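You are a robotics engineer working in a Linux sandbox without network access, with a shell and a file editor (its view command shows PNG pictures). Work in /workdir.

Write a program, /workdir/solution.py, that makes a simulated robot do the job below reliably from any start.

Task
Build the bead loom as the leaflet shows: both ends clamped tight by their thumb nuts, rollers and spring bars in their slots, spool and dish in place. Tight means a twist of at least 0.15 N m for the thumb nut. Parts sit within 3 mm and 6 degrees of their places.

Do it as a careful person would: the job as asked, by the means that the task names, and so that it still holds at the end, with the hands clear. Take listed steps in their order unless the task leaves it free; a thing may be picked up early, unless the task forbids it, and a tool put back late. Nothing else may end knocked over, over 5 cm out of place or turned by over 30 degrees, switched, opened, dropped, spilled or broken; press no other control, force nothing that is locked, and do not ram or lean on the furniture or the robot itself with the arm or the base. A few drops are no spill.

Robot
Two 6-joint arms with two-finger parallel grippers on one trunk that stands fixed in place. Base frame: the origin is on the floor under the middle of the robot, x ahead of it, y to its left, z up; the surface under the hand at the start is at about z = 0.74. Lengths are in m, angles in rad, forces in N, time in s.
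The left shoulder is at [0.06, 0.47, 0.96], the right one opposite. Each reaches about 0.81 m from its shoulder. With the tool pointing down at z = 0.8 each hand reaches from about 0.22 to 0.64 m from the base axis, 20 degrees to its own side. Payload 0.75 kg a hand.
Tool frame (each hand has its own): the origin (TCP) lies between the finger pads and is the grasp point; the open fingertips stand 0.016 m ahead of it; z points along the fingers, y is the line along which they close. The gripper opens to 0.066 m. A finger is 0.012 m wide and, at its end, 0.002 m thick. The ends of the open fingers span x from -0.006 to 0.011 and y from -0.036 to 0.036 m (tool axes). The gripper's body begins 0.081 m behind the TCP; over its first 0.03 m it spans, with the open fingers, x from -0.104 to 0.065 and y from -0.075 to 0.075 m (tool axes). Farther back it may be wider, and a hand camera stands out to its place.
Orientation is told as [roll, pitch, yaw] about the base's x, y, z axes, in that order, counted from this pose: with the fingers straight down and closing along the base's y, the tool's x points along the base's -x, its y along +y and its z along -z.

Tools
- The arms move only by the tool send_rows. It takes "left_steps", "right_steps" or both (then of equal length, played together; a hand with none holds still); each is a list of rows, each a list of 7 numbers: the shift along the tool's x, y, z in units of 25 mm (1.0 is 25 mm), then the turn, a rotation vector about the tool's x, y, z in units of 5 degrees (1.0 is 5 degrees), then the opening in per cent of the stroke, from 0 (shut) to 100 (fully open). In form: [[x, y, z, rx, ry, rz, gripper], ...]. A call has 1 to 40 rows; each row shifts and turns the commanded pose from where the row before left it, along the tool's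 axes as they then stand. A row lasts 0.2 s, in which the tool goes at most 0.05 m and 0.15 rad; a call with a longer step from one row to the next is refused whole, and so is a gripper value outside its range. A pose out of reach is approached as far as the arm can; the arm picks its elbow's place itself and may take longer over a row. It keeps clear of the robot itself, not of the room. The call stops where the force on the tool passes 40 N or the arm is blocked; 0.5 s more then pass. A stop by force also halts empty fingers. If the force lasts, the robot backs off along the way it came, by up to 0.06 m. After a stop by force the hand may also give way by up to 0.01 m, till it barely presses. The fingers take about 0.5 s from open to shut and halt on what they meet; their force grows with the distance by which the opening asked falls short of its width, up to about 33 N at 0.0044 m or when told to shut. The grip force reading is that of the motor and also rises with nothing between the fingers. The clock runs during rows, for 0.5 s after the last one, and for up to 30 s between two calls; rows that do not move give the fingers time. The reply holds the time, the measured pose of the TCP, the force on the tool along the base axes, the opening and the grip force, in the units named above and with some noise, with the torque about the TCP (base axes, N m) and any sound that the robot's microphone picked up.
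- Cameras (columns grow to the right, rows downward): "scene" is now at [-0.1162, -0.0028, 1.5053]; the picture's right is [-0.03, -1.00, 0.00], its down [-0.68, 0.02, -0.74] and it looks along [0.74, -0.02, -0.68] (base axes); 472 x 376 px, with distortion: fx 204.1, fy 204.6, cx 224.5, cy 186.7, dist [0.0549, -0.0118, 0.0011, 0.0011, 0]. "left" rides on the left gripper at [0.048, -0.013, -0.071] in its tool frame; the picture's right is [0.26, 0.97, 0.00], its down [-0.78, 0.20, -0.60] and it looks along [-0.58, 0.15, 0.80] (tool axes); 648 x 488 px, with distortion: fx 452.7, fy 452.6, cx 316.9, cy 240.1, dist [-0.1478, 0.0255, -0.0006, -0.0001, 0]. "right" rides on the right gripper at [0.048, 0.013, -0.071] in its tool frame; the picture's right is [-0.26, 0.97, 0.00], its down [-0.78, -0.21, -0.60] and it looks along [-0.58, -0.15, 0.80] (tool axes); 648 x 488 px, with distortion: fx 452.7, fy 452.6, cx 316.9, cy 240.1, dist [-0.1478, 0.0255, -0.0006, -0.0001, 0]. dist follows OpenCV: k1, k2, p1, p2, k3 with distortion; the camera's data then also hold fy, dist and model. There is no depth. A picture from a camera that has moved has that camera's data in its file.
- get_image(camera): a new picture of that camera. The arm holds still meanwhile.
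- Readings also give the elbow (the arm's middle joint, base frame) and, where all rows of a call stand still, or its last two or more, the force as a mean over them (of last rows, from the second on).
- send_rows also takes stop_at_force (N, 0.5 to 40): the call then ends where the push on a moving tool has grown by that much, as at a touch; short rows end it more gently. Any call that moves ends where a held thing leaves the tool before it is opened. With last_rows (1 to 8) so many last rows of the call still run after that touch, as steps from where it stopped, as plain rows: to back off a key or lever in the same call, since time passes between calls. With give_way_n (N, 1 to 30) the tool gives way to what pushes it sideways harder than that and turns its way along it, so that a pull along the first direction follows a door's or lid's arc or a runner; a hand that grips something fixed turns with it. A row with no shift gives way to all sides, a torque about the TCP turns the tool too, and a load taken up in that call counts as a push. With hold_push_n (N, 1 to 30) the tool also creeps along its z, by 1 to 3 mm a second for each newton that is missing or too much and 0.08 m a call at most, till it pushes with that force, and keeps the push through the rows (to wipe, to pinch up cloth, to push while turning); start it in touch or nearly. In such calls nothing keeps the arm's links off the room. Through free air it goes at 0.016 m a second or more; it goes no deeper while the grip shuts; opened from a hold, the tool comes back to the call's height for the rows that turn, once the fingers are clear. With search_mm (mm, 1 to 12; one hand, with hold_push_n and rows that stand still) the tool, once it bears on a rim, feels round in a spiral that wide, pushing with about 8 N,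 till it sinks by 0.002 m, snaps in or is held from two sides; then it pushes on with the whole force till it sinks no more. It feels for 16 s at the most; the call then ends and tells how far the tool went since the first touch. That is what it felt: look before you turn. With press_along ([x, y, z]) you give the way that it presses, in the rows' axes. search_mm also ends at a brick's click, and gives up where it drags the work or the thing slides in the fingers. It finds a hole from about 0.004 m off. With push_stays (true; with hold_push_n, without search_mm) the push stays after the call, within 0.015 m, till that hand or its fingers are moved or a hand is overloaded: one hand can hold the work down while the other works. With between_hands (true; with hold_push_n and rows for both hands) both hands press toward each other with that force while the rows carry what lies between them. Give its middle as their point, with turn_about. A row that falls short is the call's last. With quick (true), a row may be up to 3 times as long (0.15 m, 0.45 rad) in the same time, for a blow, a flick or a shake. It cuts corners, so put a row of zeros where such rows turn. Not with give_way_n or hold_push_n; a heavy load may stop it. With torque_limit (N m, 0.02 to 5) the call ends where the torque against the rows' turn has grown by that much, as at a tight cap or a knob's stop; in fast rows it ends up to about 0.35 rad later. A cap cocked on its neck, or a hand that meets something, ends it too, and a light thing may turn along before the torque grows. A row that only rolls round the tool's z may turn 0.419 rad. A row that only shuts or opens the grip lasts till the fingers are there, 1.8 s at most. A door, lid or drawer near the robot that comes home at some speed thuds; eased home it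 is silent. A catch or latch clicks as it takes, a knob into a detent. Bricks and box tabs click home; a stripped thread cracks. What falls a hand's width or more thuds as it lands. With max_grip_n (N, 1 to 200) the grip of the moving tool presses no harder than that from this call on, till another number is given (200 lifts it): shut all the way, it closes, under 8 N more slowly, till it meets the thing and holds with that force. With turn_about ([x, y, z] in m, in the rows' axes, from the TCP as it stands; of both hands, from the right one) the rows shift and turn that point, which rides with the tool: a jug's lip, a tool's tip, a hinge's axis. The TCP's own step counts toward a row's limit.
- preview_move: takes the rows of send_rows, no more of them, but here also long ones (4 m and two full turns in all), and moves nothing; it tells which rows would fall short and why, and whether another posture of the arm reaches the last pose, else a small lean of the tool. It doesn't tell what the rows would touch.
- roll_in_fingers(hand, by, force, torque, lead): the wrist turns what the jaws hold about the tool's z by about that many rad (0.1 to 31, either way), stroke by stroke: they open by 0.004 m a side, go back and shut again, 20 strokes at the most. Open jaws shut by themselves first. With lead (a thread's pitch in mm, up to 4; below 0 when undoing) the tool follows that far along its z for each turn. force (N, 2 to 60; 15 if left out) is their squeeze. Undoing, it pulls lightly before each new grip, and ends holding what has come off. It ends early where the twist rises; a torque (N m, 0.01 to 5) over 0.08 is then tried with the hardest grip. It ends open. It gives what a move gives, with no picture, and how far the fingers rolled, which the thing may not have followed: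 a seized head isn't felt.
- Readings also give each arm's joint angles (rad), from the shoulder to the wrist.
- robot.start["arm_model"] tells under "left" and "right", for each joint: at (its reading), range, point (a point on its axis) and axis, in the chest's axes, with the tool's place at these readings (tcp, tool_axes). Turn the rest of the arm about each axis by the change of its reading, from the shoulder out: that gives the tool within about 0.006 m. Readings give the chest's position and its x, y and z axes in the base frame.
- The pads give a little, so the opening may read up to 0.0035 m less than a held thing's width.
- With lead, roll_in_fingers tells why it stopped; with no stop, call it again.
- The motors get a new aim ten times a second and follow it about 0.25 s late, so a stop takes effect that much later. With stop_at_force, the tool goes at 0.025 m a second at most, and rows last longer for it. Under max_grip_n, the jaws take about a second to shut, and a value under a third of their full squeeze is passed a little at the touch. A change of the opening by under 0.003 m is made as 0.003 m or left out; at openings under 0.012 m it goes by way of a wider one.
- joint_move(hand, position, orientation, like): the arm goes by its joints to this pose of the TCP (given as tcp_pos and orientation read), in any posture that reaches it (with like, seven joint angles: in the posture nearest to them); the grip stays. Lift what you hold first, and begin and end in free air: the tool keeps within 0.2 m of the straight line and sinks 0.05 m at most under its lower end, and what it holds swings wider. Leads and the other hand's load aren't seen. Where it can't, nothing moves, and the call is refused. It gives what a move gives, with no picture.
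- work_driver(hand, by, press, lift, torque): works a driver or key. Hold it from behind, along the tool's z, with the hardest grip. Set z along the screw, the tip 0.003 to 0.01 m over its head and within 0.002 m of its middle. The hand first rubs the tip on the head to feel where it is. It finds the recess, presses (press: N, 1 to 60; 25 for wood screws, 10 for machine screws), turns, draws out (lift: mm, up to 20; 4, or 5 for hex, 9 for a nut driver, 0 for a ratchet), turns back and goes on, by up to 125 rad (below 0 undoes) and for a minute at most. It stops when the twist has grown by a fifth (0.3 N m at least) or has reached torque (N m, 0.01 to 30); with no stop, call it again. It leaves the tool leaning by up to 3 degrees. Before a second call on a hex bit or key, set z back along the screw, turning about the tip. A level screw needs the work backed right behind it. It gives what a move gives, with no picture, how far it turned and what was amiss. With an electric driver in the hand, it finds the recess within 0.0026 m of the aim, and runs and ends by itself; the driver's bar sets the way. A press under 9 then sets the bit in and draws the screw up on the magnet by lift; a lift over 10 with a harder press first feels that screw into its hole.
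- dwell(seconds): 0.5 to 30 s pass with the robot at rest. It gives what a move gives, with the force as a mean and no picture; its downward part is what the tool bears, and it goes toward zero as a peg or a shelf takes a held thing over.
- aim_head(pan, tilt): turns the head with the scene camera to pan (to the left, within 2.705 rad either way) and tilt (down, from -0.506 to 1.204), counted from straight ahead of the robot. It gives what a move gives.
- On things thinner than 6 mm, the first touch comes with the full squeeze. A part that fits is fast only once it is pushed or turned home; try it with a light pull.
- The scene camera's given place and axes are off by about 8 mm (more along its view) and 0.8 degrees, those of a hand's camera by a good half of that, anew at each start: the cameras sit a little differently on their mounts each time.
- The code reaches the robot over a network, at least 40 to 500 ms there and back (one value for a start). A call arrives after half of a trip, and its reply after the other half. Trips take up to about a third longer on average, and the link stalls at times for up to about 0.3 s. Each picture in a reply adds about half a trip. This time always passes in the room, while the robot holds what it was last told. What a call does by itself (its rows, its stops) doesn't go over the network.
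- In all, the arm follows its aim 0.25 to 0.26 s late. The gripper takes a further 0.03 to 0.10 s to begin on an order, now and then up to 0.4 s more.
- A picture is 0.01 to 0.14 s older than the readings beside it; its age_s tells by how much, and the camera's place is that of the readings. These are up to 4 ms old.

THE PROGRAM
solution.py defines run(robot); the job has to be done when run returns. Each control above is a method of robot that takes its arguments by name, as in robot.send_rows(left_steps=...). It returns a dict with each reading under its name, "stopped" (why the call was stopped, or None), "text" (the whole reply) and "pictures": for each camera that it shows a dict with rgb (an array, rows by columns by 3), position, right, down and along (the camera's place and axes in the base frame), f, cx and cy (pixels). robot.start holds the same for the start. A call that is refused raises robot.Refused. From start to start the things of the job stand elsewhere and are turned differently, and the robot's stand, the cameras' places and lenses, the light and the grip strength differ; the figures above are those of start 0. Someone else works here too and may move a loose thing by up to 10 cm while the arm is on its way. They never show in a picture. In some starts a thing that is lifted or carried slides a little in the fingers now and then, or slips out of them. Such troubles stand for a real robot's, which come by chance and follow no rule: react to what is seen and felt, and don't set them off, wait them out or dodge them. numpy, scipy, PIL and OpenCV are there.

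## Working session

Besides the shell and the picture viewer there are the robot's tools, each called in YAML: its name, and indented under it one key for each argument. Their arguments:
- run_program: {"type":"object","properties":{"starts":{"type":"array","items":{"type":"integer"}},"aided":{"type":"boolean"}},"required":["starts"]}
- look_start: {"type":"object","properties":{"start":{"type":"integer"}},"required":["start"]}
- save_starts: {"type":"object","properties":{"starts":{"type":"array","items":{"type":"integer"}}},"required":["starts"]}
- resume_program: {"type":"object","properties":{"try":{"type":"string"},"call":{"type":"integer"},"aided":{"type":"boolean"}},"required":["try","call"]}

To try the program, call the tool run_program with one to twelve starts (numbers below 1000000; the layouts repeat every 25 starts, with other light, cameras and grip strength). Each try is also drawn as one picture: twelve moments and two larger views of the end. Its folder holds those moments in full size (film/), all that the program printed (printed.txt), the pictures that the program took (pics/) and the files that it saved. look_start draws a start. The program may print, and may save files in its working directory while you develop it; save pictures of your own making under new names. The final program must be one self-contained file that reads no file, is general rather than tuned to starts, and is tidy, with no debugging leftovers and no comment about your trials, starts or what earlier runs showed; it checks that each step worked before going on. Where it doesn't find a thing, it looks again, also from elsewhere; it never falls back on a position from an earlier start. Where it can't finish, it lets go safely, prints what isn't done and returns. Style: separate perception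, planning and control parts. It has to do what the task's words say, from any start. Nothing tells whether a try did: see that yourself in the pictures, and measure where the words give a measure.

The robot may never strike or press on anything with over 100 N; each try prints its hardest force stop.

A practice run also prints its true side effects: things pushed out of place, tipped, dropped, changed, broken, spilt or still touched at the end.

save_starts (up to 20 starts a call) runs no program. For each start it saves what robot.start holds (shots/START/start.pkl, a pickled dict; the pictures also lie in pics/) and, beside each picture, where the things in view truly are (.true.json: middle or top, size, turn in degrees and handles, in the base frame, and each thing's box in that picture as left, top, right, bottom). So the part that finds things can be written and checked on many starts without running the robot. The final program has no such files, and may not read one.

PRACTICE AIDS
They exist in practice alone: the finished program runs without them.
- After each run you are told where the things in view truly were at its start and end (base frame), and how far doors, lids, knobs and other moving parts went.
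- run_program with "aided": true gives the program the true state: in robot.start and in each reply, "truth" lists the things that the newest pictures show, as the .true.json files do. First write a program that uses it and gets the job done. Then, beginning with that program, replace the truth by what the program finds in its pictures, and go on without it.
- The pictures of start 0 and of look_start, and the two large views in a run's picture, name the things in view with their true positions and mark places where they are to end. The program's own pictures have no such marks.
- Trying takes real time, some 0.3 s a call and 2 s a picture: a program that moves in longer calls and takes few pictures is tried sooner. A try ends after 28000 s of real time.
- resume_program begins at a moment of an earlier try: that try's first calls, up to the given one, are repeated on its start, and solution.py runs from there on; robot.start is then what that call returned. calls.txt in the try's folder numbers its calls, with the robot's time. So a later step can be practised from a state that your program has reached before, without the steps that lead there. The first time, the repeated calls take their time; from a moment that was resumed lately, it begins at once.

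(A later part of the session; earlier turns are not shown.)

```bash
cd /workdir; sed -n 1,330p src/3_perception.py
```

```text
# ---------------------------------------------------------------------------------------------
# Perception: pictures, model fitting and the calibration of the arms
# ---------------------------------------------------------------------------------------------

# Warmth and greenness of each paint as against the table, and their spreads.
PAINTS = {"table": (0.0, 0.0, 0.11, 0.06), "walnut": (0.88, -0.015, 0.3, 0.05),
          "beech": (0.85, 0.045, 0.33, 0.055), "card": (0.6, 0.015, 0.2, 0.06),
          "brass": (1.25, 0.32, 0.6, 0.19), "yarn": (0.72, -1.0, 0.45, 0.75),
          "china": (0.31, 0.005, 0.18, 0.05), "teal": (-0.58, 0.36, 0.42, 0.2),
          "steel": (0.25, -0.005, 0.17, 0.07)}
MARGIN = np.array([30, 22])


class View:
    """An undistorted picture of a hand camera."""

    def __init__(self, picture):
        height, width = picture["rgb"].shape[:2]
        self.focal = picture["f"]
        self.size = np.array([width, height]) + 2 * MARGIN
        self.centre = np.array([picture["cx"], picture["cy"]]) + MARGIN
        lens = np.array([[picture["f"], 0, picture["cx"]], [0, picture["fy"], picture["cy"]], [0, 0, 1]])
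        ideal = np.array([[self.focal, 0, self.centre[0]], [0, self.focal, self.centre[1]], [0, 0, 1]])
        columns, rows = cv2.initUndistortRectifyMap(lens, np.array(picture["dist"], float), None, ideal,
                                                    tuple(map(int, self.size)), cv2.CV_32FC1)
        rgb = cv2.remap(picture["rgb"], columns, rows, cv2.INTER_CUBIC, borderMode=cv2.BORDER_REPLICATE)
        self.image = cv2.GaussianBlur(rgb.astype(np.float32), (0, 0), 0.6)
        inside = (columns > 2) & (columns < width - 3) & (rows > 2) & (rows < height - 3)
        self.covered = np.pad(inside[3:-3, 3:-3], 3)
        self.clear = self.covered
        red, green, blue = np.moveaxis(np.log(cv2.GaussianBlur(self.image, (0, 0), 0.9) + 2), 2, 0)
        self.warmth, self.greenness = red - blue, green - (red + blue) / 2
        self.glare = self.image[..., 0] > 245
        left, _, right = np.linalg.svd(np.array([picture["right"], picture["down"], picture["along"]]).T)
        self.told = self.camera = pose(left @ right, picture["position"])
        self.hand = self.joints = self.tool = self.gripper = None
        self.tint, self.maps = (0.0, 0.0), {}

    def place(self, calibration, gripper):
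        """Works out where the camera truly was, and masks the fingers."""
        self.tool, self.gripper = calibration.tool(self.joints), gripper
        self.camera = self.tool @ calibration.mount
        self.clear = self.covered & ~self.silhouette(gripper, self.tool, 4)

    def silhouette(self, shape, frame, grown):
        mask = np.zeros(self.covered.shape, np.uint8)
        for corners in shape.corners:
            points = carry(inverse(self.camera) @ frame, corners)
            if points[:, 2].min() < 4 * MM:
                points = np.linspace(points[:, None], points[None], 12).reshape(-1, 3)
                points = points[points[:, 2] > 4 * MM]
            if len(points) > 2:
                pixels = self.focal * points[:, :2] / points[:, 2:] + self.centre
                cv2.fillConvexPoly(mask, cv2.convexHull(pixels.astype(np.int32)), 1)
        return cv2.dilate(mask, np.ones((2 * grown + 1,) * 2, np.uint8)) > 0

    def table_tint(self):
        """The table's colour in this camera: bluer than the grey fingers."""
        light = self.image.mean(2)
        grey = np.median(self.warmth[self.covered & (light < np.percentile(light, 15))])
        table = self.clear & (light > 70) & (np.abs(self.warmth - grey + 0.23) < 0.12)
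        if table.mean() < 0.03:
            return grey - 0.21, 0.02
        return np.median(self.warmth[table]), np.median(self.greenness[table])

    def paint(self, name):
        """How well each pixel matches a paint, from 0 to 1."""
        if name not in self.maps:
            warm, green, warm_spread, green_spread = PAINTS[name]
            off = (((self.warmth - self.tint[0] - warm) / warm_spread) ** 2
                   + ((self.greenness - self.tint[1] - green) / green_spread) ** 2)
            self.maps[name] = (1 / (1 + off ** 3)).astype(np.float32)
        return self.maps[name]

    def pixels(self, points):
        seen = carry(inverse(self.camera), points)
        return self.focal * seen[..., :2] / np.maximum(seen[..., 2:], 1e-4) + self.centre

    def ground(self, pixels, height):
        """Where the lines of sight through these pixels meet a level plane."""
        flat = (np.asarray(pixels, float) - self.centre) / self.focal
        rays = np.concatenate([flat, np.ones(flat.shape[:-1] + (1,))], -1) @ self.camera[:3, :3].T
        return self.camera[:3, 3] + rays * (height - self.camera[2, 3]) / np.minimum(rays[..., 2:], -1e-3)

    def look_up(self, layer, pixels):
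        index = np.clip(np.round(pixels), 0, self.size - 1).astype(int)
        return layer[index[..., 1], index[..., 0]]

    def find_edges(self, pixels, normals, reach, paint):
        """For each pixel the offset along its normal of the likeliest edge, and its strength."""
        steps = np.arange(-reach - 3, reach + 3.01, 0.5)

        def profile(layer, sideways):
            grid = (pixels + sideways * normals[:, ::-1] * [1, -1])[:, None] + steps[:, None] * normals[:, None]
            return cv2.remap(layer, grid.astype(np.float32), None, cv2.INTER_LINEAR,
                             borderMode=cv2.BORDER_REPLICATE)

        colours = sum(profile(self.image, sideways) for sideways in (-1.5, 0, 1.5)) / 3
        change = colours[:, 2:] - colours[:, :-2]
        light = change.mean(2, keepdims=True)
        strength = cv2.GaussianBlur(np.sqrt((light ** 2).sum(2) + 2 * ((change - light) ** 2).sum(2)), (5, 1), 1)
        before, here, after = strength[:, 2:-4], strength[:, 3:-3], strength[:, 4:-2]
        painted = profile(paint, 0)
        sides = painted[:, :-8], painted[:, 8:]
        liking = 0.4 + 0.3 * np.maximum(*sides) + 0.6 * np.abs(sides[0] - sides[1])
        steps = steps[4:-4]
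        merit = ((here >= before) & (here > after)) * np.sqrt(here) * liking * np.exp(-(steps / reach) ** 2)
        best = np.arange(len(pixels)), merit.argmax(1)
        curve = np.minimum(before[best] - 2 * here[best] + after[best], -1e-6)
        found = merit[best] > 0
        return found * (steps[best[1]] + 0.25 * (before[best] - after[best]) / curve), found * here[best]


class Guess:
    """An expected pose with its spread: three shifts and three turns along the given axes."""

    def __init__(self, frame, shifts, turns, axes=None):
        self.frame = frame
        self.spread = np.r_[np.broadcast_to(shifts, 3), np.broadcast_to(turns, 3)]
        self.axes = np.kron(np.eye(2), np.eye(3) if axes is None else axes)
        self.information = self.axes @ np.diag(self.spread ** -2) @ self.axes.T

    def narrow(self, match, good):
        """Takes in a fit if it is good, allowing for the error in its camera's place."""
        if match.merit > good:
            self.frame, self.information = match.frame, self.information + match.information / 16


def resting(frame, sideways, yaw, slack=1.0):
    """A guess for a thing that rests on something level."""
    return Guess(frame, (sideways, sideways, 0.5 * MM * slack), (0.25 * DEG * slack, 0.25 * DEG * slack, yaw))


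class Match:
    """A fitted pose: the share of edges that agree, of paint that agrees, and of the thing in sight,
    and the number of edge points that it rests on."""

    def __init__(self, frame, edges=0.0, paint=0.0, sight=0.0, count=0, information=None):
        self.frame, self.edges, self.paint, self.sight = frame, edges, paint, sight
        self.count, self.information = count, information
        self.merit = edges * min(1.0, 0.2 + 1.3 * paint) * min(1.0, max((sight / 0.5) ** 0.25, (count / 250) ** 0.15))


def edge_weight(count):
    """Each edge point is good to 0.3 px, but many of them are worth no more than forty."""
    return 11 * 40 / max(40, count)


class Fitter:
    """Fits one shape in one view. Blockers are (shape, pose) pairs that may stand in front of it."""

    def __init__(self, view, shape, blockers=(), held=False):
        self.view, self.shape = view, shape
        self.blockers = list(blockers) + [(view.gripper, view.tool)] * held
        self.mask = view.covered if held else view.clear
        paints = set(shape.skin_paints) & set(PAINTS)
        self.paint = np.max([view.paint(name) for name in paints] or [np.ones_like(view.warmth)], 0)
        self.chance = np.random.default_rng(0)

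    def in_sight(self, points):
        free = self.view.look_up(self.mask, self.view.pixels(points))
        eye = self.view.camera[:3, 3]
        for shape, frame in self.blockers:
            middle, rays = carry(frame, shape.middle) - eye, unit(points - eye)
            near = free & (np.linalg.norm(np.cross(rays, middle), axis=1) < shape.radius)
            if near.any():
                back = inverse(frame)
                free[near] = ~shape.hides(carry(back, points[near]), carry(back, eye))
        return free

    def outline(self, frame):
        """The edge points in sight, their pixels and normals, and their share of all that face the camera."""
        points, along = self.shape.contour(carry(inverse(frame), self.view.camera[:3, 3]))
        free = self.in_sight(carry(frame, points))
        points, along = points[free], along[free]
        pixels = self.view.pixels(carry(frame, points))
        normals = unit(self.view.pixels(carry(frame, points + 1e-4 * along)) - pixels)[:, ::-1] * [-1, 1]
        return points, pixels, normals, free.mean()

    def slopes(self, points, normals, pivot):
        """How the points' pixels move along the normals as the thing shifts and turns about a pivot."""
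        seen = carry(inverse(self.view.camera), points)
        slope = np.c_[normals, -(normals * seen[:, :2]).sum(1) / seen[:, 2]] * self.view.focal / seen[:, 2:]
        slope = slope @ self.view.camera[:3, :3].T
        return np.c_[slope, np.cross(points - pivot, slope)]

    def doubt(self, frame, point):
        """How far off a fit in this view may leave the thing near a point."""
        points, _, normals, _ = self.outline(frame)
        slopes = self.slopes(carry(frame, points), normals, point)
        information = slopes.T @ slopes * edge_weight(len(points)) / 16
        variances = np.diag(np.linalg.inv(information + resting(frame, 5 * MM, 3 * DEG, 2).information))
        return np.sqrt(variances @ [1, 1, 0.3, 0, 0, 0.04 ** 2])

    def refine(self, frame, guess, reaches):
        """Robust Gauss-Newton on the edges, searched within a shrinking reach in pixels."""
        for reach in reaches:
            points, pixels, normals, sight = self.outline(frame)
            if len(points) < 15:
                return Match(frame)
            offsets, strength = self.view.find_edges(pixels, normals, reach, self.paint)
            targets, trust = pixels + offsets[:, None] * normals, np.clip((strength - 2) / 5, 0, 1)
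            for _ in range(4):
                errors = ((targets - self.view.pixels(carry(frame, points))) * normals).sum(1)
                weights = trust / (1 + (errors / (0.3 * reach)) ** 2) ** 2 * edge_weight(len(points))
                slopes = self.slopes(carry(frame, points), normals, frame[:3, 3])
                information = slopes.T @ (slopes * weights[:, None])
                pull = slopes.T @ (weights * errors) + guess.information @ offset(frame, guess.frame)
                frame = nudge(frame, np.linalg.solve(information + guess.information, pull))
        return Match(frame, np.mean(trust * (np.abs(errors) < 1.2)), self.painted(frame), sight, len(points), information)

    def painted(self, frame):
        """The share of the visible skin that has its own paint, or glare in its stead."""
        view, skin, paints = self.view, carry(frame, self.shape.skin), self.shape.skin_paints
        free = self.in_sight(skin) & ~self.shape.hides(self.shape.skin, carry(inverse(frame), view.camera[:3, 3]))
        pixels = {name: view.pixels(skin[free & (paints == name)]) for name in set(paints) & set(PAINTS)}
        shares = [np.maximum(view.look_up(view.paint(name), at), view.look_up(view.glare, at)) for name, at in pixels.items()]
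        return float(np.concatenate(shares).mean()) if shares and free.any() else 1.0

    def rough(self, guess, count):
        """The few distinct poses that cover most of the paint, from samples that close in on them."""
        view, skin = self.view, self.shape.skin[:200]
        evidence = cv2.GaussianBlur((1.3 * self.paint - 0.7 * view.paint("table") - 0.3) * view.clear, (0, 0), 1.5)
        eye = view.camera[:3, 3]

        def cover(moves):
            turns = (Rotation.from_rotvec(moves[:, 3:]).as_matrix() @ guess.frame[:3, :3]).swapaxes(1, 2)
            points = skin @ turns + (guess.frame[:3, 3] + moves[:, :3])[:, None]
            rays = points - eye
            areas = np.abs((self.shape.skin_normals[:200] @ turns * rays).sum(2)) / (rays ** 2).sum(2) ** 1.5
            return points, areas

        whole = cover(np.zeros((1, 6)))[1].sum()
        steps = self.chance.normal(size=(800, 6))
        scales = np.minimum(1, np.r_[[self.shape.radius] * 3, [1] * 3] / guess.spread)
        for scale in (0.5, 0.35, 0.25, 0.15, 0.1, 0.06, 0):
            moves = (steps * guess.spread) @ guess.axes.T
            points, areas = cover(moves)
            merit = (view.look_up(evidence, view.pixels(points)) * areas).sum(1) / whole - 0.01 * (steps ** 2).sum(1)
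            best = []
            while len(best) < count and merit.max() > -np.inf:
                best.append(merit.argmax())
                apart = np.linalg.norm(points[:, :20] - points[best[-1], :20], axis=2).mean(1)
                merit[apart < 0.2 * self.shape.radius] = -np.inf
            kept = np.repeat(steps[best], 80, 0)
            noise = self.chance.normal(size=kept.shape) * self.chance.uniform(0.2, 1.2, (len(kept), 1))
            steps = np.vstack([steps[best], kept + scale * scales * noise])
        return [nudge(guess.frame, moves[index]) for index in best]

    def match(self, guess, tries=4, enough=0.7):
        """The best fit near a guess."""
        span = guess.spread[:3].max() + guess.spread[3:].max() * self.shape.radius * 0.3
        size = self.view.focal / np.linalg.norm(guess.frame[:3, 3] - self.view.camera[:3, 3])
        widest = size * min(1.5 * span, 0.2 * self.shape.radius)
        reaches = [reach for reach in (24, 18, 13, 9) if reach < widest] + [6, 4, 3, 2, 2]
        best = self.refine(guess.frame, guess, reaches)
        if best.merit < enough and tries:
            for frame in self.rough(guess, tries):
                best = max(best, self.refine(frame, guess, reaches), key=lambda match: match.merit)
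        for _ in range(2 * tries):
            if not 0.1 < best.merit < enough:
                break
            most = np.r_[[0.04 * self.shape.radius + MM] * 3, [3 * DEG] * 3]
            jolt = guess.axes @ (np.minimum(guess.spread, most) * self.chance.normal(size=6))
            again = self.refine(nudge(best.frame, jolt), guess, reaches[-7:])
            best = max(best, again, key=lambda match: match.merit)
        return best


def find_mount(view, told):
    """The camera's place on the gripper, from the outline of the open fingers; None if unclear."""
    view.camera = told
    fitter, guess = Fitter(view, fingers(FULL_OPENING)), Guess(np.eye(4), 6 * MM, 0.4 * DEG)
    for _ in range(30):
        match = fitter.refine(shift(*fitter.chance.normal(0, 4 * MM, 3)), guess, (30, 20, 12, 8, 5, 3, 2))
        if match.edges > 0.9:
            return inverse(match.frame) @ told
    return None


class Calibration:
    """Where one arm's tool and camera truly are, given what its motors read."""

    # Joint offsets, shift and tilt of the shoulder, shift and turn of the camera.
    SPREAD = np.r_[[1.1 * DEG] * 3, [3 * DEG] * 3, [4 * MM] * 3, [0.15 * DEG] * 2, [0.3 * MM] * 3, [0.2 * DEG] * 3]

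    def __init__(self, hand, mount):
        self.kinematics = Kinematics(hand)
        self.first_mount = mount
        self.assume(np.zeros(len(self.SPREAD)))

    def assume(self, scaled):
        self.scaled, values = scaled, scaled * self.SPREAD
        self.offsets, shoulder = values[:6], shift(*self.kinematics.shoulder)
        self.base = nudge(shoulder, np.r_[values[6:11], 0]) @ inverse(shoulder)
        self.mount = nudge(self.first_mount, values[11:])

    def remount(self, mount):
        self.first_mount = mount
        self.assume(self.scaled)

    def tool(self, joints):
        return self.base @ self.kinematics.forward(joints + self.offsets)

    def joints(self, tools):
        return self.kinematics.solve(inverse(self.base) @ tools) - self.offsets


class Sighting:
    """A free fit of a thing that lay level at a known height; equal keys mean it lay unmoved."""

    def __init__(self, view, match, key, height):
        self.hand, self.joints, self.key, self.height = view.hand, view.joints, key, height
        self.frame, self.seen = match.frame, inverse(view.camera) @ match.frame
        lever = np.eye(6)
        lever[:3, 3:] = np.cross(np.eye(3), match.frame[:3, 3] - view.camera[:3, 3]).T
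        wobble = lever @ np.diag(np.square([0.2 * MM] * 3 + [0.07 * DEG] * 3)) @ lever.T
        self.weight = np.linalg.cholesky(np.linalg.inv(np.linalg.inv(match.information) + wobble)).T


def calibrate(calibrations, sightings):
    """Adjusts the calibrations till the sightings agree; returns the sightings' misfits."""
    keys = {sighting.key: sighting.frame for sighting in sightings}
    count = len(Calibration.SPREAD)

    def misfits(values):
        for index, hand in enumerate(HANDS):
            calibrations[hand].assume(values[count * index:][:count].copy())
```

```bash
cd /workdir; sed -n 331,640p src/3_perception.py
```

```text
        places = dict(zip(keys, values[2 * count:].reshape(-1, 3) * [MM, MM, DEG]))
        errors = [values[:2 * count]]
        for sighting in sightings:
            arm, (x, y, yaw) = calibrations[sighting.hand], places[sighting.key]
            error = sighting.weight @ offset(level(x, y, sighting.height, yaw),
                                             arm.tool(sighting.joints) @ arm.mount @ sighting.seen)
            errors.append(error / (1 + error @ error / 40) ** 0.35)
        return np.concatenate(errors)

    start = [calibrations[hand].scaled for hand in HANDS]
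    start += [np.r_[frame[:2, 3] / MM, yaw_of(frame) / DEG] for frame in keys.values()]
    solution = least_squares(misfits, np.concatenate(start), method="lm")
    return np.linalg.norm(misfits(solution.x)[2 * count:].reshape(-1, 6), axis=1)


def blobs(view, mask, height, least_area):
    """The middles, on a level plane, of the patches of a mask that cover at least that area."""
    mask = cv2.morphologyEx(mask.astype(np.uint8), cv2.MORPH_OPEN, np.ones((3, 3), np.uint8))
    _, labels, stats, _ = cv2.connectedComponentsWithStats(mask)
    found = []
    for label in np.flatnonzero(stats[1:, cv2.CC_STAT_AREA] > 40) + 1:
        places = view.ground(np.argwhere(labels == label)[:, ::-1], height)
        ranges = np.linalg.norm(places - view.camera[:3, 3], axis=1)
        near = (ranges < 0.6) & (np.abs(places[:, 1]) < 0.62) & (places[:, 0] > 0.12)
        places, areas = places[near], (ranges[near] / view.focal) ** 2
        if areas.sum() > least_area:
            found.append((areas.sum(), np.average(places, 0, areas)))
    return [middle for _, middle in sorted(found, key=lambda blob: -blob[0])]


class Clutter:
    """A map of the table: where it was seen bare, and where something unknown stands on it."""

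    CELL, ORIGIN, CELLS = 0.01, np.array([0.1, -0.7]), (100, 140)

    def __init__(self):
        grid = np.indices(self.CELLS).transpose(1, 2, 0) * self.CELL + self.ORIGIN
        self.points = np.dstack([grid, np.full(self.CELLS, TABLE)])
        self.bare, self.covered = np.zeros(self.CELLS, bool), np.zeros(self.CELLS, bool)
        self.distances = 0.66 - grid[..., 0]

    def learn(self, views, things):
        for view in views:
            unexplained = view.clear.copy()
            for thing in things:
                unexplained &= ~view.silhouette(thing.shape, thing.frame, 8)
            pixels = view.pixels(self.points)
            seen = view.look_up(unexplained, pixels)
            table = view.look_up(cv2.blur(view.paint("table"), (5, 5)), pixels)
            self.bare |= seen & (table > 0.5)
            self.covered |= seen & (table < 0.1)
        unknown = cv2.morphologyEx((self.covered & ~self.bare).astype(np.uint8), cv2.MORPH_OPEN, np.ones((3, 3), np.uint8))
        unknown[self.points[..., 0] < 0.3] = 0
        outside, inside = (cv2.distanceTransform(mask, cv2.DIST_L2, 5) for mask in (1 - unknown, unknown))
        self.distances = np.minimum(outside - inside - 0.5, 30) * self.CELL

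    def gap(self, points):
        """The distance from unknown things, which are taken to lean away like the leaflet."""
        index = np.clip(np.round((points[..., :2] - self.ORIGIN) / self.CELL), 0, np.subtract(self.CELLS, 1))
        return self.distances[index[..., 0].astype(int), index[..., 1].astype(int)] + 0.3 * (points[..., 2] - TABLE)


# The paint that shows each kind up, how high it lies, and the least area worth a fit.
SIGNS = {"board": ("walnut", 0.02, 8e-3), "rack": ("teal", 0.016, 1.5e-4), "end": ("beech", 0.02, 1.5e-3),
         "nut": ("brass", 0.01, 1.5e-4), "spool": ("yarn", 0.017, 1e-4), "dish": ("china", 0.014, 5e-4),
         "roller": ("teal", 0.009, 2e-4), "bar": ("steel", 0.006, 1e-4)}
# The least merit of a fit that counts.
GOOD = {"board": 0.6, "loom": 0.45, "rack": 0.42, "end": 0.5, "nut": 0.5, "spool": 0.5, "dish": 0.5,
        "roller": 0.45, "bar": 0.45}


class World:
    """What is known of the things, and how pictures update it."""

    def __init__(self):
        self.things, self.lost, self.seats, self.clutter = [], [], [], Clutter()

    def all(self, kind):
        return [thing for thing in self.things if thing.kind == kind]

    @property
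    def board(self):
        return self.all("board")[0]

    def loose(self, kind):
        return [thing for thing in self.all(kind) if not thing.placed]

    def seated(self, kind):
        return [thing for thing in self.all(kind) if thing.placed]

    def open_seats(self, kind):
        hosts, taken = self.all("board") + self.seated("end"), [thing.seat for thing in self.things]
        return [seat for seat in self.seats if seat.kind == kind and seat.host in hosts and seat not in taken]

    def lose(self, thing):
        thing.seat, thing.moves = None, thing.moves + 1
        self.lost.append([thing] + self.riders(thing))
        self.things = [other for other in self.things if other not in self.lost[-1]]

    def sought(self, kind):
        return next((group[0] for group in self.lost if group[0].kind == kind), None)

    def add(self, kind, frame, height=TABLE):
        thing = self.sought(kind)
        if thing:
            self.things += self.lost.pop([group[0] for group in self.lost].index(thing))
            self.move(thing, frame)
            thing.height = height
            return thing
        thing = Thing(kind, frame, height)
        self.things.append(thing)
        if kind in ("board", "end"):
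            self.seats += seats_on(thing)
        return thing

    def riders(self, host):
        """The things that sit on this one, directly or not."""
        direct = [thing for thing in self.things if thing.seat and thing.seat.host is host]
        return direct + [rider for thing in direct for rider in self.riders(thing)]

    def move(self, thing, frame):
        """Moves a thing, and with it all that it is assembled with."""
        change = pose(turn(offset(thing.frame, frame)[3:]), frame[:3, 3]) @ shift(*-thing.frame[:3, 3])
        while thing.seat:
            thing = thing.seat.host
        for moved in [thing] + self.riders(thing):
            moved.frame = change @ moved.frame

    def missing(self, kind):
        return PARTS.get(kind, 1) - len(self.all(kind))

    def mounted(self, host):
        return [end for end in sum(self.lost, self.things) if end.kind == "end" and end.seat and end.seat.host is host]

    def fitter(self, view, kind, thing=None, held=False):
        """Fits a thing past all the others; the board is fitted as one piece with its mounted ends."""
        ends = self.mounted(thing)
        shape = draw_loom(tuple(sorted(int(end.seat.local[0, 3] < 0) for end in ends))) if ends else SHAPES[kind]
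        others = [(other.shape, other.frame) for other in self.things if other is not thing and other not in ends]
        return Fitter(view, shape, others, held)

    def track(self, view, thing, sideways=2 * MM, yaw=2 * DEG, slack=1.5):
        """Refits a resting thing near its last pose; True if it is seen there."""
        guess = resting(raised(levelled(thing), thing.height - thing.frame[2, 3]), sideways, yaw, slack)
        good = GOOD["loom" if thing.kind == "board" else thing.kind]
        match = self.fitter(view, thing.kind, thing).match(guess, enough=good + 0.15)
        if match.merit < good:
            return False
        self.move(thing, match.frame)
        return True

    def follow(self, view, thing):
        """Tracks a thing that may have been nudged; True if it is seen."""
        if self.track(view, thing, 3 * MM, 2 * DEG):
            return True
        seen = self.track(view, thing, 12 * MM, 15 * DEG, 3)
        if seen:
            self.track(view, thing, 5 * MM, 2 * DEG)
        return seen

    def track_held(self, view, thing, slack=1.0):
        """Refits a thing between the fingers; True if it is seen there."""
        guess = Guess(thing.frame, slack * np.array([1.5, 0.5, 1.5]) * MM, slack * np.array([1, 2.5, 1]) * DEG,
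                      view.tool[:3, :3])
        match = self.fitter(view, thing.kind, thing, held=True).match(guess, enough=GOOD[thing.kind])
        if match.merit < GOOD[thing.kind] - 0.1:
            return False
        thing.frame = match.frame
        return True

    def fit_seat(self, view, seat, thing=None):
        """The pose of a part that is seen within 3 mm and 6 degrees of its seat, or else None."""
        rest = raised(seat.frame, 0 if thing and thing.tight else seat.floor / 2)
        guess = Guess(rest, (MM, MM, 4 * MM), (2 * DEG, 2 * DEG, 2 * DEG))
        match = self.fitter(view, seat.kind, thing).match(guess, tries=2, enough=GOOD[seat.kind] + 0.1)
        error = offset(rest, match.frame)
        near = np.linalg.norm(error[:3]) < 3 * MM + rest[2, 3] - seat.frame[2, 3] and np.linalg.norm(error[3:]) < 6 * DEG
        return match.frame if near and match.merit > GOOD[seat.kind] else None

    def follow_nut(self, view, nut):
        """Refits the loom round the nut between the fingers. Gives the nut's height over its seat,
        or None if they aren't seen."""
        loom = self.fitter(view, "board", self.board).match(resting(levelled(self.board), 4 * MM, 4 * DEG), enough=0.45)
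        if loom.merit < 0.3:
            return None
        self.move(self.board, raised(loom.frame, TABLE - loom.frame[2, 3]))
        guess = Guess(raised(nut.frame, nut.seat.floor / 2), (2 * MM, 2 * MM, 2 * MM), 0.5 * DEG)
        match = self.fitter(view, "nut", nut, held=True).match(guess, enough=GOOD["nut"])
        if match.merit < GOOD["nut"] - 0.1:
            return None
        step = offset(nut.frame, match.frame)
        self.move(nut, shift(*step[:2], 0) @ nut.frame)
        return step[2]

    def discover(self, view, kind, slack=1.5):
        """Looks all over a view for things of a kind that stand upright on the table and aren't known yet."""
        shape, sought, (paint, height, area) = SHAPES[kind], self.sought(kind), SIGNS[kind]
        mask = (view.paint(shape.paints[0] if sought else paint) > 0.5) & view.clear
        for thing in self.things:
            mask &= ~view.silhouette(thing.shape, thing.frame, 5)
        fitter, matches = self.fitter(view, kind, sought), []
        yaw, sight = 0.01 if kind in ROUND else np.pi, 0.35 if sought else 0.6
        for middle in [middle for middle in blobs(view, mask, TABLE + height, area) if on_table(view, shape, middle)][:5]:
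            guess = resting(level(*(middle - shape.middle)[:2], TABLE), min(0.4 * shape.radius, 0.04), yaw, slack)
            matches.append(fitter.match(guess, tries=3 if kind in ROUND else 6, enough=0.8))
            if kind not in ROUND:
                matches.append(fitter.match(resting(matches[-1].frame @ spin(np.pi * Z), 5 * MM, 3 * DEG, slack), tries=0))
        heading, good = sought.frame[:3, 0] if sought else np.zeros(3), GOOD["loom" if self.mounted(sought) else kind]
        for match in sorted(matches, key=lambda match: -match.merit - 0.05 * heading @ match.frame[:3, 0]):
            apart = all(distance(match.frame, other.frame) > shape.radius for other in self.all(kind))
            apart &= all(board.shape.gap(carry(inverse(board.frame), match.frame[:3, 3])) > MM for board in self.all("board"))
            if self.missing(kind) and apart and match.merit > good and match.sight > sight:
                self.add(kind, match.frame)

    def gap(self, points):
        """How far points are from the table and the known things."""
        gaps = [thing.shape.gap(carry(inverse(thing.frame), points)) for thing in self.things]
        return np.min(gaps + [points[:, 2] - TABLE], 0)

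    def hints(self, view, kind):
        """Where patches of a part's paint that no known thing explains lie, on the table or on things."""
        paint, height, area = SIGNS[kind]
        mask = (view.paint(paint) > 0.5) & view.clear
        for thing in self.things:
            mask &= ~view.silhouette(thing.shape, thing.frame, 3) | (view.paint(paint) > view.paint(thing.shape.paints[0]))
        rays = [np.linspace(view.camera[:3, 3], middle, 200) for middle in blobs(view, mask, TABLE + height, area)]
        return [ray[np.argmax(self.gap(ray) < height + MM)] for ray in rays[:5]]

    def landed(self, shape, frame, eye):
        """The nearest pose along the line of sight at which a shape rests on something, or None."""
        way = unit(carry(frame, shape.middle) - eye)
        steps = np.arange(-30, 31)[:, None] * MM * way
        free = np.array([self.gap(carry(frame, shape.probes[::2]) + step).min() > -2 * MM for step in steps])
        stops = steps[:-1][free[:-1] & ~free[1:]]
        return shift(*min(stops, key=np.linalg.norm) + 1.5 * MM * way / way[2]) @ frame if len(stops) else None

    def locate(self, views, kind, point):
        """The pose of a part that lies anyhow near a point, or None if most views don't show one.
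        Of the poses in which it rests on something, the one that explains most edges wins."""
        shape, fitters, starts, best = SHAPES[kind], [self.fitter(view, kind) for view in views], [], (0, None)
        for lie, fitter in itertools.product(LIES[kind], fitters):
            match = fitter.match(Guess(shift(*point) @ lie @ shift(*-shape.middle), 9 * MM, 12 * DEG), tries=2)
            if abs((lie[:3, :3] @ shape.axis - match.frame[:3, :3] @ shape.axis)[2]) < 0.75:
                starts.append((match, fitter))
        for start, first in sorted(starts, key=lambda pair: -pair[0].merit)[:3 * len(views)]:
            for frame, tilt, worth in ((flattened(shape, start.frame), 0.3 * DEG, 1), (start.frame, 8 * DEG, 0.75)):
                frame = self.landed(shape, frame, first.view.camera[:3, 3])
                if frame is None:
                    continue
                guess = Guess(frame, (4 * MM, 4 * MM, 0.3 * MM), (tilt, tilt, 5 * DEG))
                for fitter in sorted(fitters, key=lambda fitter: fitter is not first):
                    guess.narrow(fitter.refine(guess.frame, guess, (9, 6, 4, 3, 2)), 0.8 * GOOD[kind])
                checks = [fitter.refine(guess.frame, Guess(guess.frame, 0.5 * MM, DEG), (4, 3, 2)) for fitter in fitters]
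                evidence = worth * sum(check.count * max(0, check.edges - 0.4) for check in checks)
                if evidence > best[0] and np.median([check.merit for check in checks]) > 0.9 * GOOD[kind]:
                    best = evidence, guess.frame
        return best[1]

    def read_rack(self, view):
        """Finds the rods that lie in the rack's slots."""
        for rack, x in itertools.product(self.all("rack"), RACK_SLOTS):
            for kind, height in (("roller", 16 * MM), ("bar", 15 * MM)):
                frame = rack.frame @ level(x * MM, 0, height, np.pi / 2)
                taken = any(distance(frame, rod.frame) < 0.015 for rod in self.things if rod.kind in RODS)
                if self.missing(kind) and not taken:
                    match = self.fitter(view, kind).match(resting(frame, 1.5 * MM, 1.5 * DEG), tries=2, enough=0.6)
                    if match.merit > GOOD[kind] and match.paint > 0.3 and match.sight > 0.6:
                        rod = self.add(kind, match.frame, TABLE + height)
                        rod.seat = Seat(kind, rack, inverse(rack.frame) @ rod.frame, 12 * MM)

    def read_seats(self, view, kind):
        """Finds missing parts that sit in their seats after all."""
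        for seat in self.open_seats(kind):
            if self.missing(kind):
                self.track(view, seat.host)
                if self.fit_seat(view, seat) is not None:
                    self.put(self.add(kind, seat.frame), seat)

    def put(self, thing, seat):
        thing.frame, thing.height, thing.twists = seat.frame, seat.frame[2, 3], []
        thing.seat = seat if seat.host else None


def flattened(shape, frame):
    """The pose turned so that the shape's axis is upright or level, whichever is nearer."""
    axis = frame[:3, :3] @ shape.axis
    hinge = np.cross(axis, unit(axis * (Z if abs(axis[2]) > 0.7 else X + Y)))
    return nudge(frame, np.r_[0, 0, 0, unit(hinge) * np.arcsin(np.linalg.norm(hinge))])


def levelled(thing):
    """The pose of a resting thing, or of a seat, without the slight tilt that a fit leaves."""
    frame = thing.frame
    if thing.kind in RODS:
        frame = level(*frame[:3, 3], yaw_of(frame)) @ spin(-np.arcsin(frame[2, 0]) * Y)
    flat = flattened(SHAPES[thing.kind], frame)
    return flat if np.linalg.norm(offset(frame, flat)) < 4 * DEG else frame


def on_table(view, shape, middle):
    """Whether bare table shows around a thing, as it doesn't around a drawing in the leaflet."""
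    angles = np.arange(36) * 10 * DEG
    ring = middle * [1, 1, 0] + TABLE * Z
    pixels = view.pixels(ring + 1.2 * shape.radius * np.c_[np.cos(angles), np.sin(angles), 0 * angles])
    clear = view.look_up(view.clear, pixels)
    return clear.sum() > 5 and view.look_up(view.paint("table"), pixels[clear]).mean() > 0.2
```

```bash
cd /workdir; cat src/4_planning.py
```

```text
# ---------------------------------------------------------------------------------------------
# Planning: grips, free paths, viewpoints and the next move
# ---------------------------------------------------------------------------------------------

LOWEST = np.array([-2.4, -1.0, 0.38, -2.4, 0.25, -2.85])
HIGHEST = np.array([2.4, 1.405, 2.7, 2.4, 2.12, 2.85])
EASE = np.array([0.3, 0.12, 0.35, 1.2, 0.25, 0.4])
UPRIGHT_REACH = 0.56
SWING = 0.41
PADS = np.array([3.2 * MM, 0, 0])
PLATFORM = (0.18, 0.85)


class Setback(Exception):
    """A step didn't work out."""


def strain(joints):
    """0 for an easy posture, more toward the joints' limits, endless beyond them."""
    room = np.minimum(joints - LOWEST, HIGHEST - joints)
    cost = (np.maximum(0, 1 - room / EASE) ** 2).sum(-1) + 0.1 * joints[..., 3] ** 2 + 0.01 * joints[..., 5] ** 2
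    return np.where(room.min(-1) < 0, np.inf, cost)


class Grip:
    """The tool's pose on a part: the pads meet the point, depth behind their tips, leaning about
    the line along which they close. Risk is the cost of a grip so far from the part's hole
    that it would swivel in the fingers if it missed its pin."""

    def __init__(self, point, depth, lean=0, yaw=0, sideways=3.4, cost=0.0, risk=0.0):
        self.local = (shift(*np.multiply(point, MM)) @ spin(yaw * DEG * Z) @ spin(-lean * DEG * Y)
                      @ pose(TOOL_DOWN) @ shift(-sideways * MM, 0, (depth - 16) * MM))
        self.cost, self.risk = cost + min(1.5, (lean / 45) ** 2) + 0.3 * (lean < 0), risk


LEANS, FROM_BELOW = (-90, -45, -30, -15, 0, 10, 20, 28, 35, 40, 45, 50, 55, 90), (-133, 138)
ROD_GRIPS = [Grip((along, 0, 0), depth, lean, cost=abs(along) / 20 + (5 - depth) / 2) for depth in (5, 2.5)
             for along, lean in ((0, 0), (3, 8), (-3, -8), (6, 15), (-6, -15), (9, 22), (11, 28))]
END_STANCES = list(itertools.product((-15, 0, 12, 24, 35), (0, 180)))
GRIPS = {"end": [Grip((-33, 0, 6.5), 3.5, *stance) for stance in END_STANCES]
         + [Grip((12, 0, 30), 5, *stance, risk=6) for stance in END_STANCES],
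         "nut": [Grip((0, 0, 10.5), 3, lean, sideways=3.4 if lean else 2) for lean in LEANS]
         + [Grip((0, 0, 7.5), 2.3, lean, sideways=3.8 - 2.6 * np.sign(lean)) for lean in FROM_BELOW],
         "spool": [Grip((0, 0, 21), 4, lean) for lean in LEANS],
         "dish": [Grip((0, 0, 15), 3.5, lean) for lean in LEANS] + [Grip((0, 0, 8), 3.5, lean) for lean in FROM_BELOW],
         "roller": ROD_GRIPS, "bar": ROD_GRIPS}
WIDTHS = {"end": 0.0577, "nut": 0.0257, "spool": 0.027, "dish": 0.0498, "roller": 0.016, "bar": 0.0108}

# The poses in which each kind looks the same.
TURNS = [spin(angle * DEG * Z) for angle in range(0, 360, 10)]
ROLLS = [spin(angle * DEG * X) @ spin(yaw * Z) for angle in range(-36, 37, 9) for yaw in (0, np.pi)]
ALIKE = {"end": np.eye(4)[None], "nut": np.array(TURNS), "dish": np.array(TURNS),
         "spool": np.vstack([TURNS, TURNS @ shift(0, 0, 34 * MM) @ UPSIDE_DOWN]),
         "roller": np.array(ROLLS), "bar": np.array(ROLLS)}


def uprightness(kind, frame):
    """1 for a part the right way up, 0 on its side and -1 upside down."""
    return (frame @ ALIKE[kind])[:, 2, 2].max()


def toppled(thing):
    return uprightness(thing.kind, levelled(thing)) < 0.7


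def opening_for(kind):
    """How far the fingers are open on their way to and from a part."""
    return min(FULL_OPENING, WIDTHS[kind] + (9 if kind in RODS else 12) * MM)


def hand_bodies(tool, width):
    return [(fingers(width), tool), (HOUSING, tool)]


def separation(first, first_frame, second, second_frame, enough):
    """A lower bound on the distance between two shapes, exact only where it is under enough."""
    between = inverse(first_frame) @ second_frame
    apart = np.linalg.norm(carry(between, second.middle) - first.middle) - first.radius - second.radius
    if apart > enough:
        return apart
    return min(first.gap(carry(between, second.probes)).min(), second.gap(carry(inverse(between), first.probes)).min())


def clearance(world, bodies, ignored=(), enough=0.025, table=True):
    """How far the bodies, as (shape, pose) pairs, stay from everything else."""
    gaps = [enough]
    for shape, frame in bodies:
        points = carry(frame, shape.hull)
        gaps += [world.clutter.gap(points).min(), (points[:, ::2] - PLATFORM).max(1).min()]
        gaps += [points[:, 2].min() - TABLE] * table
        gaps += [separation(thing.shape, thing.frame, shape, frame, enough)
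                 for thing in world.things if thing not in ignored]
    return min(gaps)


def crowding(gap):
    return 1.5 * max(0, 1 - gap / (10 * MM)) ** 2 if gap > MM else np.inf


def cheapest(costs, surcharge, most=40):
    """The least total and its index, where the surcharge is only worked out for promising entries."""
    best = np.inf, None
    for index in np.argsort(costs)[:most]:
        if costs[index] >= best[0]:
            break
        best = min(best, (costs[index] + surcharge(index), index), key=lambda entry: entry[0])
    return best


def plan_stance(world, arm, thing, frame, local, rise=0.035):
    """The cost of holding a thing at a frame with the tool at local, and the best look-alike frame."""
    frames = frame @ ALIKE[thing.kind]
    tools = frames @ local
    above = arm.calibration.joints(raised(tools, rise))
    costs = strain(arm.calibration.joints(tools)) + 3 * tools[:, 2, 1] ** 2
    costs[(above[:, 2] < 0.2) | (tools[:, 2, 2] > -0.45)] = np.inf

    def surcharge(index):
        bodies = hand_bodies(tools[index], opening_for(thing.kind))
        if separation(thing.shape, frames[index], *bodies[1], MM) < MM:
            return np.inf
        return crowding(clearance(world, bodies, [thing], table=not arm.held))

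    cost, index = cheapest(costs, surcharge)
    return cost, None if index is None else frames[index]


class Move:
    """One arm takes a thing with a grip and puts it on a seat."""

    def __init__(self, cost=np.inf, arm=None, thing=None, grip=None, seat=None):
        self.cost, self.arm, self.thing, self.grip, self.seat = cost, arm, thing, grip, seat


def best_of(moves):
    return min(moves, key=lambda move: move.cost, default=Move())


def grips_at(world, arm, thing, frame):
    """The cost of each grip with which the arm can hold a thing at a frame."""
    costs = {grip: plan_stance(world, arm, thing, frame, grip.local)[0] for grip in GRIPS[thing.kind]}
    return {grip: cost for grip, cost in costs.items() if cost < np.inf}


def link(arm, thing, seat, takes, puts):
    reach = max(0, np.linalg.norm(seat.frame[:2, 3] - arm.kinematics.shoulder[:2]) - 0.35)
    return best_of(Move(takes[grip] + puts[grip] + grip.cost + grip.risk * bool(seat.host) + reach, arm, thing, grip, seat)
                   for grip in takes if grip in puts)


def table_spots(world, thing, first, second, spacing=0.02, sideways=False, count=10):
    """Free places on the table within the reach of two arms, the likeliest first. On them the
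    thing stands upright, or if sideways also lies on its side."""
    lies = [lie for lie in LIES[thing.kind] if uprightness(thing.kind, lie) > 0.7 - sideways]
    places = np.mgrid[0.22:0.68:0.015, -0.42:0.42:0.015].reshape(2, -1).T
    spans = [np.linalg.norm(places - arm.kinematics.shoulder[:2], axis=1) for arm in (first, second)]
    costs = 12 * np.maximum(0, spans[0] - 0.55) + 40 * np.maximum(0, spans[1] - 0.55)
    costs += np.linalg.norm(places - world.board.frame[:2, 3], axis=1)
    points = np.c_[places, np.full(len(places), TABLE + 5 * MM)]
    rooms = [other.shape.gap(carry(inverse(other.frame), points)) for other in world.things if other is not thing]
    room = np.min(rooms + [world.clutter.gap(points), places[:, 0] - PLATFORM[0]], 0) - WIDTHS[thing.kind] / 2
    costs += np.where(room < 0.012, np.inf, 25 * np.maximum(0, 0.045 - room))
    for _ in range(count):
        place = places[costs.argmin()]
        if costs.min() == np.inf:
            break
        costs[np.linalg.norm(places - place, axis=1) < spacing] = np.inf
        for lie in lies:
            frame = shift(*place, TABLE - carry(lie, thing.shape.hull)[:, 2].min()) @ lie
            if clearance(world, [(thing.shape, frame)], [thing], table=False) > 0.012:
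                yield Seat(thing.kind, None, frame, 8 * MM)


def plan_spot(world, arm):
    """Where the arm best puts down what it holds."""
    spots = list(table_spots(world, arm.held, arm, arm, sideways=True))
    if not spots:
        raise Setback(f"no free place for the {arm.held.kind}")
    return min(spots, key=lambda spot: plan_stance(world, arm, arm.held, spot.frame, inverse(arm.hold))[0] + 9 * toppled(spot))


def plan_move(world, arms, things, seats):
    """The best way to get one of the things toward one of the seats: straight there, or else to
    a spot on the table where it can be taken anew."""
    takes = {(arm, thing): grips_at(world, arm, thing, levelled(thing)) for arm in arms for thing in things}
    puts = {(arm, seat): grips_at(world, arm, things[0], seat.frame) for arm in arms for seat in seats}
    best = best_of(link(arm, thing, seat, takes[arm, thing], puts[arm, seat])
                   for arm in arms for thing in things for seat in seats)
    detour = 2.5
    for (spacing, bearable), (first, thing), second in itertools.product(((0.02, 4), (0.06, 8)), takes, arms):
        if best.cost < bearable or not takes[first, thing] or not any(puts[second, seat] for seat in seats):
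            continue
        for spot in table_spots(world, thing, first, second, spacing, toppled(thing)):
            move = link(first, thing, spot, takes[first, thing], grips_at(world, first, thing, spot.frame))
            if move.cost + detour < best.cost:
                again = grips_at(world, second, thing, spot.frame)
                move.cost += detour + best_of(link(second, thing, seat, again, puts[second, seat]) for seat in seats).cost
                move.cost += 2 - 80 * clearance(world, [(thing.shape, spot.frame)], [thing], table=False)
                best = best_of([best, move])
    return best


def plan_righting(world, arms, thing):
    """The best way to get a toppled part upright on the table. One that is upside down takes two
    moves, and lies on its side between them."""
    return best_of(plan_move(world, [arm], [thing], list(table_spots(world, thing, arm, arm, 0.06))) for arm in arms)


def plan_tightening(arms, nut):
    """The arm that turns a nut best, and its tool's pose on the nut's seat. The fingers stand
    across the loom, and swing to either side short of the end's posts."""
    options = [(arm, Grip((0, 0, 10.5), 4.5, yaw=yaw, sideways=PADS[0] / MM).local) for arm in arms for yaw in (0, 180)]
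    swings = np.array([spin(angle * Z) for angle in (-SWING, SWING)])
    costs = [strain(arm.calibration.joints(nut.seat.frame @ local @ swings)).max() for arm, local in options]
    return options[np.argmin(costs)] if min(costs) < np.inf else None


def between(start, end, share):
    return nudge(start, share * offset(start, end))


def plan_slide(world, arms, worth):
    """Where to slide the board, held by a mounted end, so that the arm beside the rack reaches all
    its seats from above and the other reaches its middle. Gives the arm that slides, the end, its
    grip and the board's new pose, or None if no slide gains as much as it has to be worth."""
    board, riders = world.board, [world.board] + world.riders(world.board)
    rack = (world.all("rack") + [board])[0].frame[:2, 3]
    near, far = sorted((arm.kinematics.shoulder[:2] for arm in arms), key=lambda place: np.linalg.norm(place - rack))
    steps = np.mgrid[-0.18:0.181:0.015, -0.24:0.241:0.015, -60:61:7.5].reshape(3, -1).T * [1, 1, DEG]
    middles, yaws = board.frame[:2, 3] + steps[:, :2], yaw_of(board.frame) + steps[:, 2]
    seats = middles[:, None] + np.array([-0.125, 0.125])[:, None] * np.c_[np.cos(yaws), np.sin(yaws)][:, None]
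    costs = 40 * np.maximum(0, np.linalg.norm(seats - near, axis=2) - UPRIGHT_REACH).sum(1)
    costs += 8 * np.maximum(0, np.linalg.norm(middles - far, axis=1) - 0.66)
    travel = np.linalg.norm(steps * [1, 1, 0.1], axis=1)
    present = costs[travel.argmin()]
    if present < worth or not world.seated("end"):
        return None
    loom = [(rider.shape, inverse(board.frame) @ rider.frame) for rider in riders]
    least = min(0.02, clearance(world, [(shape, board.frame @ local) for shape, local in loom], riders, table=False))
    takes = {(arm, end, grip): cost + grip.cost for arm in arms for end in world.seated("end")
             for grip, cost in grips_at(world, arm, end, end.frame).items()}

    def stations(index):
        goal = level(*middles[index], board.frame[2, 3], yaws[index])
        return np.array([between(board.frame, goal, share) for share in (1, 0.75, 0.5, 0.25)])

    def grip_costs(frames):
        return {(arm, end, grip): cost + strain(arm.calibration.joints(frames @ end.seat.local @ grip.local)).max()
                for (arm, end, grip), cost in takes.items()}

    def surcharge(index):
        frames, gaps = stations(index), []
        cost = 0.2 * min(grip_costs(frames).values(), default=np.inf)
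        for frame in frames[:4 * (cost < np.inf)]:
            gaps.append(clearance(world, [(shape, frame @ local) for shape, local in loom], riders, 0.04, False))
            if gaps[-1] < least - MM:
                return np.inf
        return cost + 15 * (0.04 - max(gaps[:1], default=0))

    cost, index = cheapest(costs + 2 * travel, surcharge, 2500)
    if cost > present - worth / 2:
        return None
    grips = grip_costs(stations(index))
    return *min(grips, key=grips.get), stations(index)[0]


def plan_path(world, arm, goal):
    """Postures from the arm's own to the goal, over an arch that is just high enough."""
    def gap(joints):
        tool = arm.calibration.tool(joints)
        bodies = hand_bodies(tool, arm.width) + ([(arm.held.shape, tool @ arm.hold)] if arm.held else [])
        return clearance(world, bodies, [arm.held])

    start, best = arm.joints, (-np.inf, None)
    count = int(np.abs(goal - start) @ [30, 30, 20, 10, 10, 5]) + 3
    line = np.linspace(start, goal, count)
    ends = gap(start), gap(goal)
    for lift in (0, 0.04, 0.08, 0.13, 0.2, 0.3, 0.45):
        ceiling = max(start[1], goal[1]) - lift
        arch = line.copy()
        arch[:, 1] = np.minimum(line[:, 1], ceiling) if lift < 0.1 else line[:, 1] - lift
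        arch[:, 4] = np.clip(line[:, 4] + (line[:, 1] - arch[:, 1]) * np.cos(line[:, 3]), LOWEST[4], HIGHEST[4])
        needs = np.minimum(0.022, np.minimum(*(end + 0.01 * np.arange(count)[::way] for end, way in zip(ends, (1, -1)))))
        spare = min(gap(joints) - need for joints, need in zip(arch, needs))
        if spare > best[0] + MM:
            best = spare, [arch, line[-1:]] if lift else [line]
        if spare > -MM:
            break
    return best[1]


# A line of sight, in the camera's axes, that passes clear of the fingers.
SIGHT = unit(np.array([0.03, -0.22, 1.0]))


def aimed(arm, rotation, point, span):
    """The tool's pose with this orientation from which its camera has a point in clear sight."""
    return pose(rotation, point - rotation @ carry(arm.calibration.mount, span * SIGHT))


def plan_view(world, arm, point, span, rotation=None, used=()):
    """A posture from which to look at a point: near a given orientation of the tool, or else
    unlike the postures used before. None if there is none."""
    rotations = [turn(yaw * DEG * Z) @ turn(-lean * DEG * Y) @ turn(roll * DEG * X) @ TOOL_DOWN
                 for yaw in range(0, 360, 20) for lean in (-30, -15, 0, 15, 30) for roll in (-20, 0, 20)]
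    if rotation is not None:
        rotations += [rotation @ turn(lean * DEG * Y) for lean in range(-12, 13, 3)]
    tools = np.array([aimed(arm, each, point, span) for each in rotations])
    joints = arm.calibration.joints(tools)
    costs = strain(joints)
    if rotation is None:
        steepness = -(tools[:, :3, :3] @ arm.calibration.mount[:3, :3] @ SIGHT)[:, 2]
        costs += 4 * (1 - steepness) ** 2 + 0.1 * np.linalg.norm(joints - arm.joints, axis=1)
        costs += sum(2 * np.exp(-np.linalg.norm((joints - each) * [2, 2, 2, 2, 2, 0.7], axis=1) ** 2) for each in used)
    else:
        costs = 0.1 * costs + np.linalg.norm(tools[:, :3, :3] - rotation, axis=(1, 2))
    _, index = cheapest(costs, lambda index: 2 * crowding(clearance(world, hand_bodies(tools[index], FULL_OPENING)) / 2.5))
    return None if index is None else joints[index]


def plan_peek(world, arm, seat, tool):
    """A posture near the tool's pose, and turned alike, from which the seat's host shows well past
    the thing in the hand. None if there is none."""
    view = copy.copy(arm.view)
    view.place(arm.calibration, fingers(arm.width))
    fitter = world.fitter(view, seat.host.kind, seat.host)
    fitter.blockers = [(shape, frame) for shape, frame in fitter.blockers if frame is not arm.held.frame]
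    free = view.clear & ~view.silhouette(arm.held.shape, view.tool @ arm.hold, 0)
    fitter.mask = cv2.erode(free.astype(np.uint8), np.ones((45, 45), np.uint8)) > 0
    steps = np.mgrid[-0.125:0.13:0.025, -0.125:0.13:0.025, 0:0.11:0.05].reshape(3, -1).T
    tools = np.array([shift(*step) @ tool for step in steps])
    joints = arm.calibration.joints(tools)

    def surcharge(index):
        view.camera = tools[index] @ arm.calibration.mount
        bodies = hand_bodies(tools[index], arm.width) + [(arm.held.shape, tools[index] @ arm.hold)]
        if clearance(world, bodies, [arm.held]) < 0.015:
            return np.inf
        return fitter.doubt(seat.host.frame, seat.frame[:3, 3]) / MM

    _, index = cheapest(2.5 * np.linalg.norm(steps, axis=1) + 0.1 * strain(joints), surcharge, len(steps))
    return None if index is None else joints[index]
```

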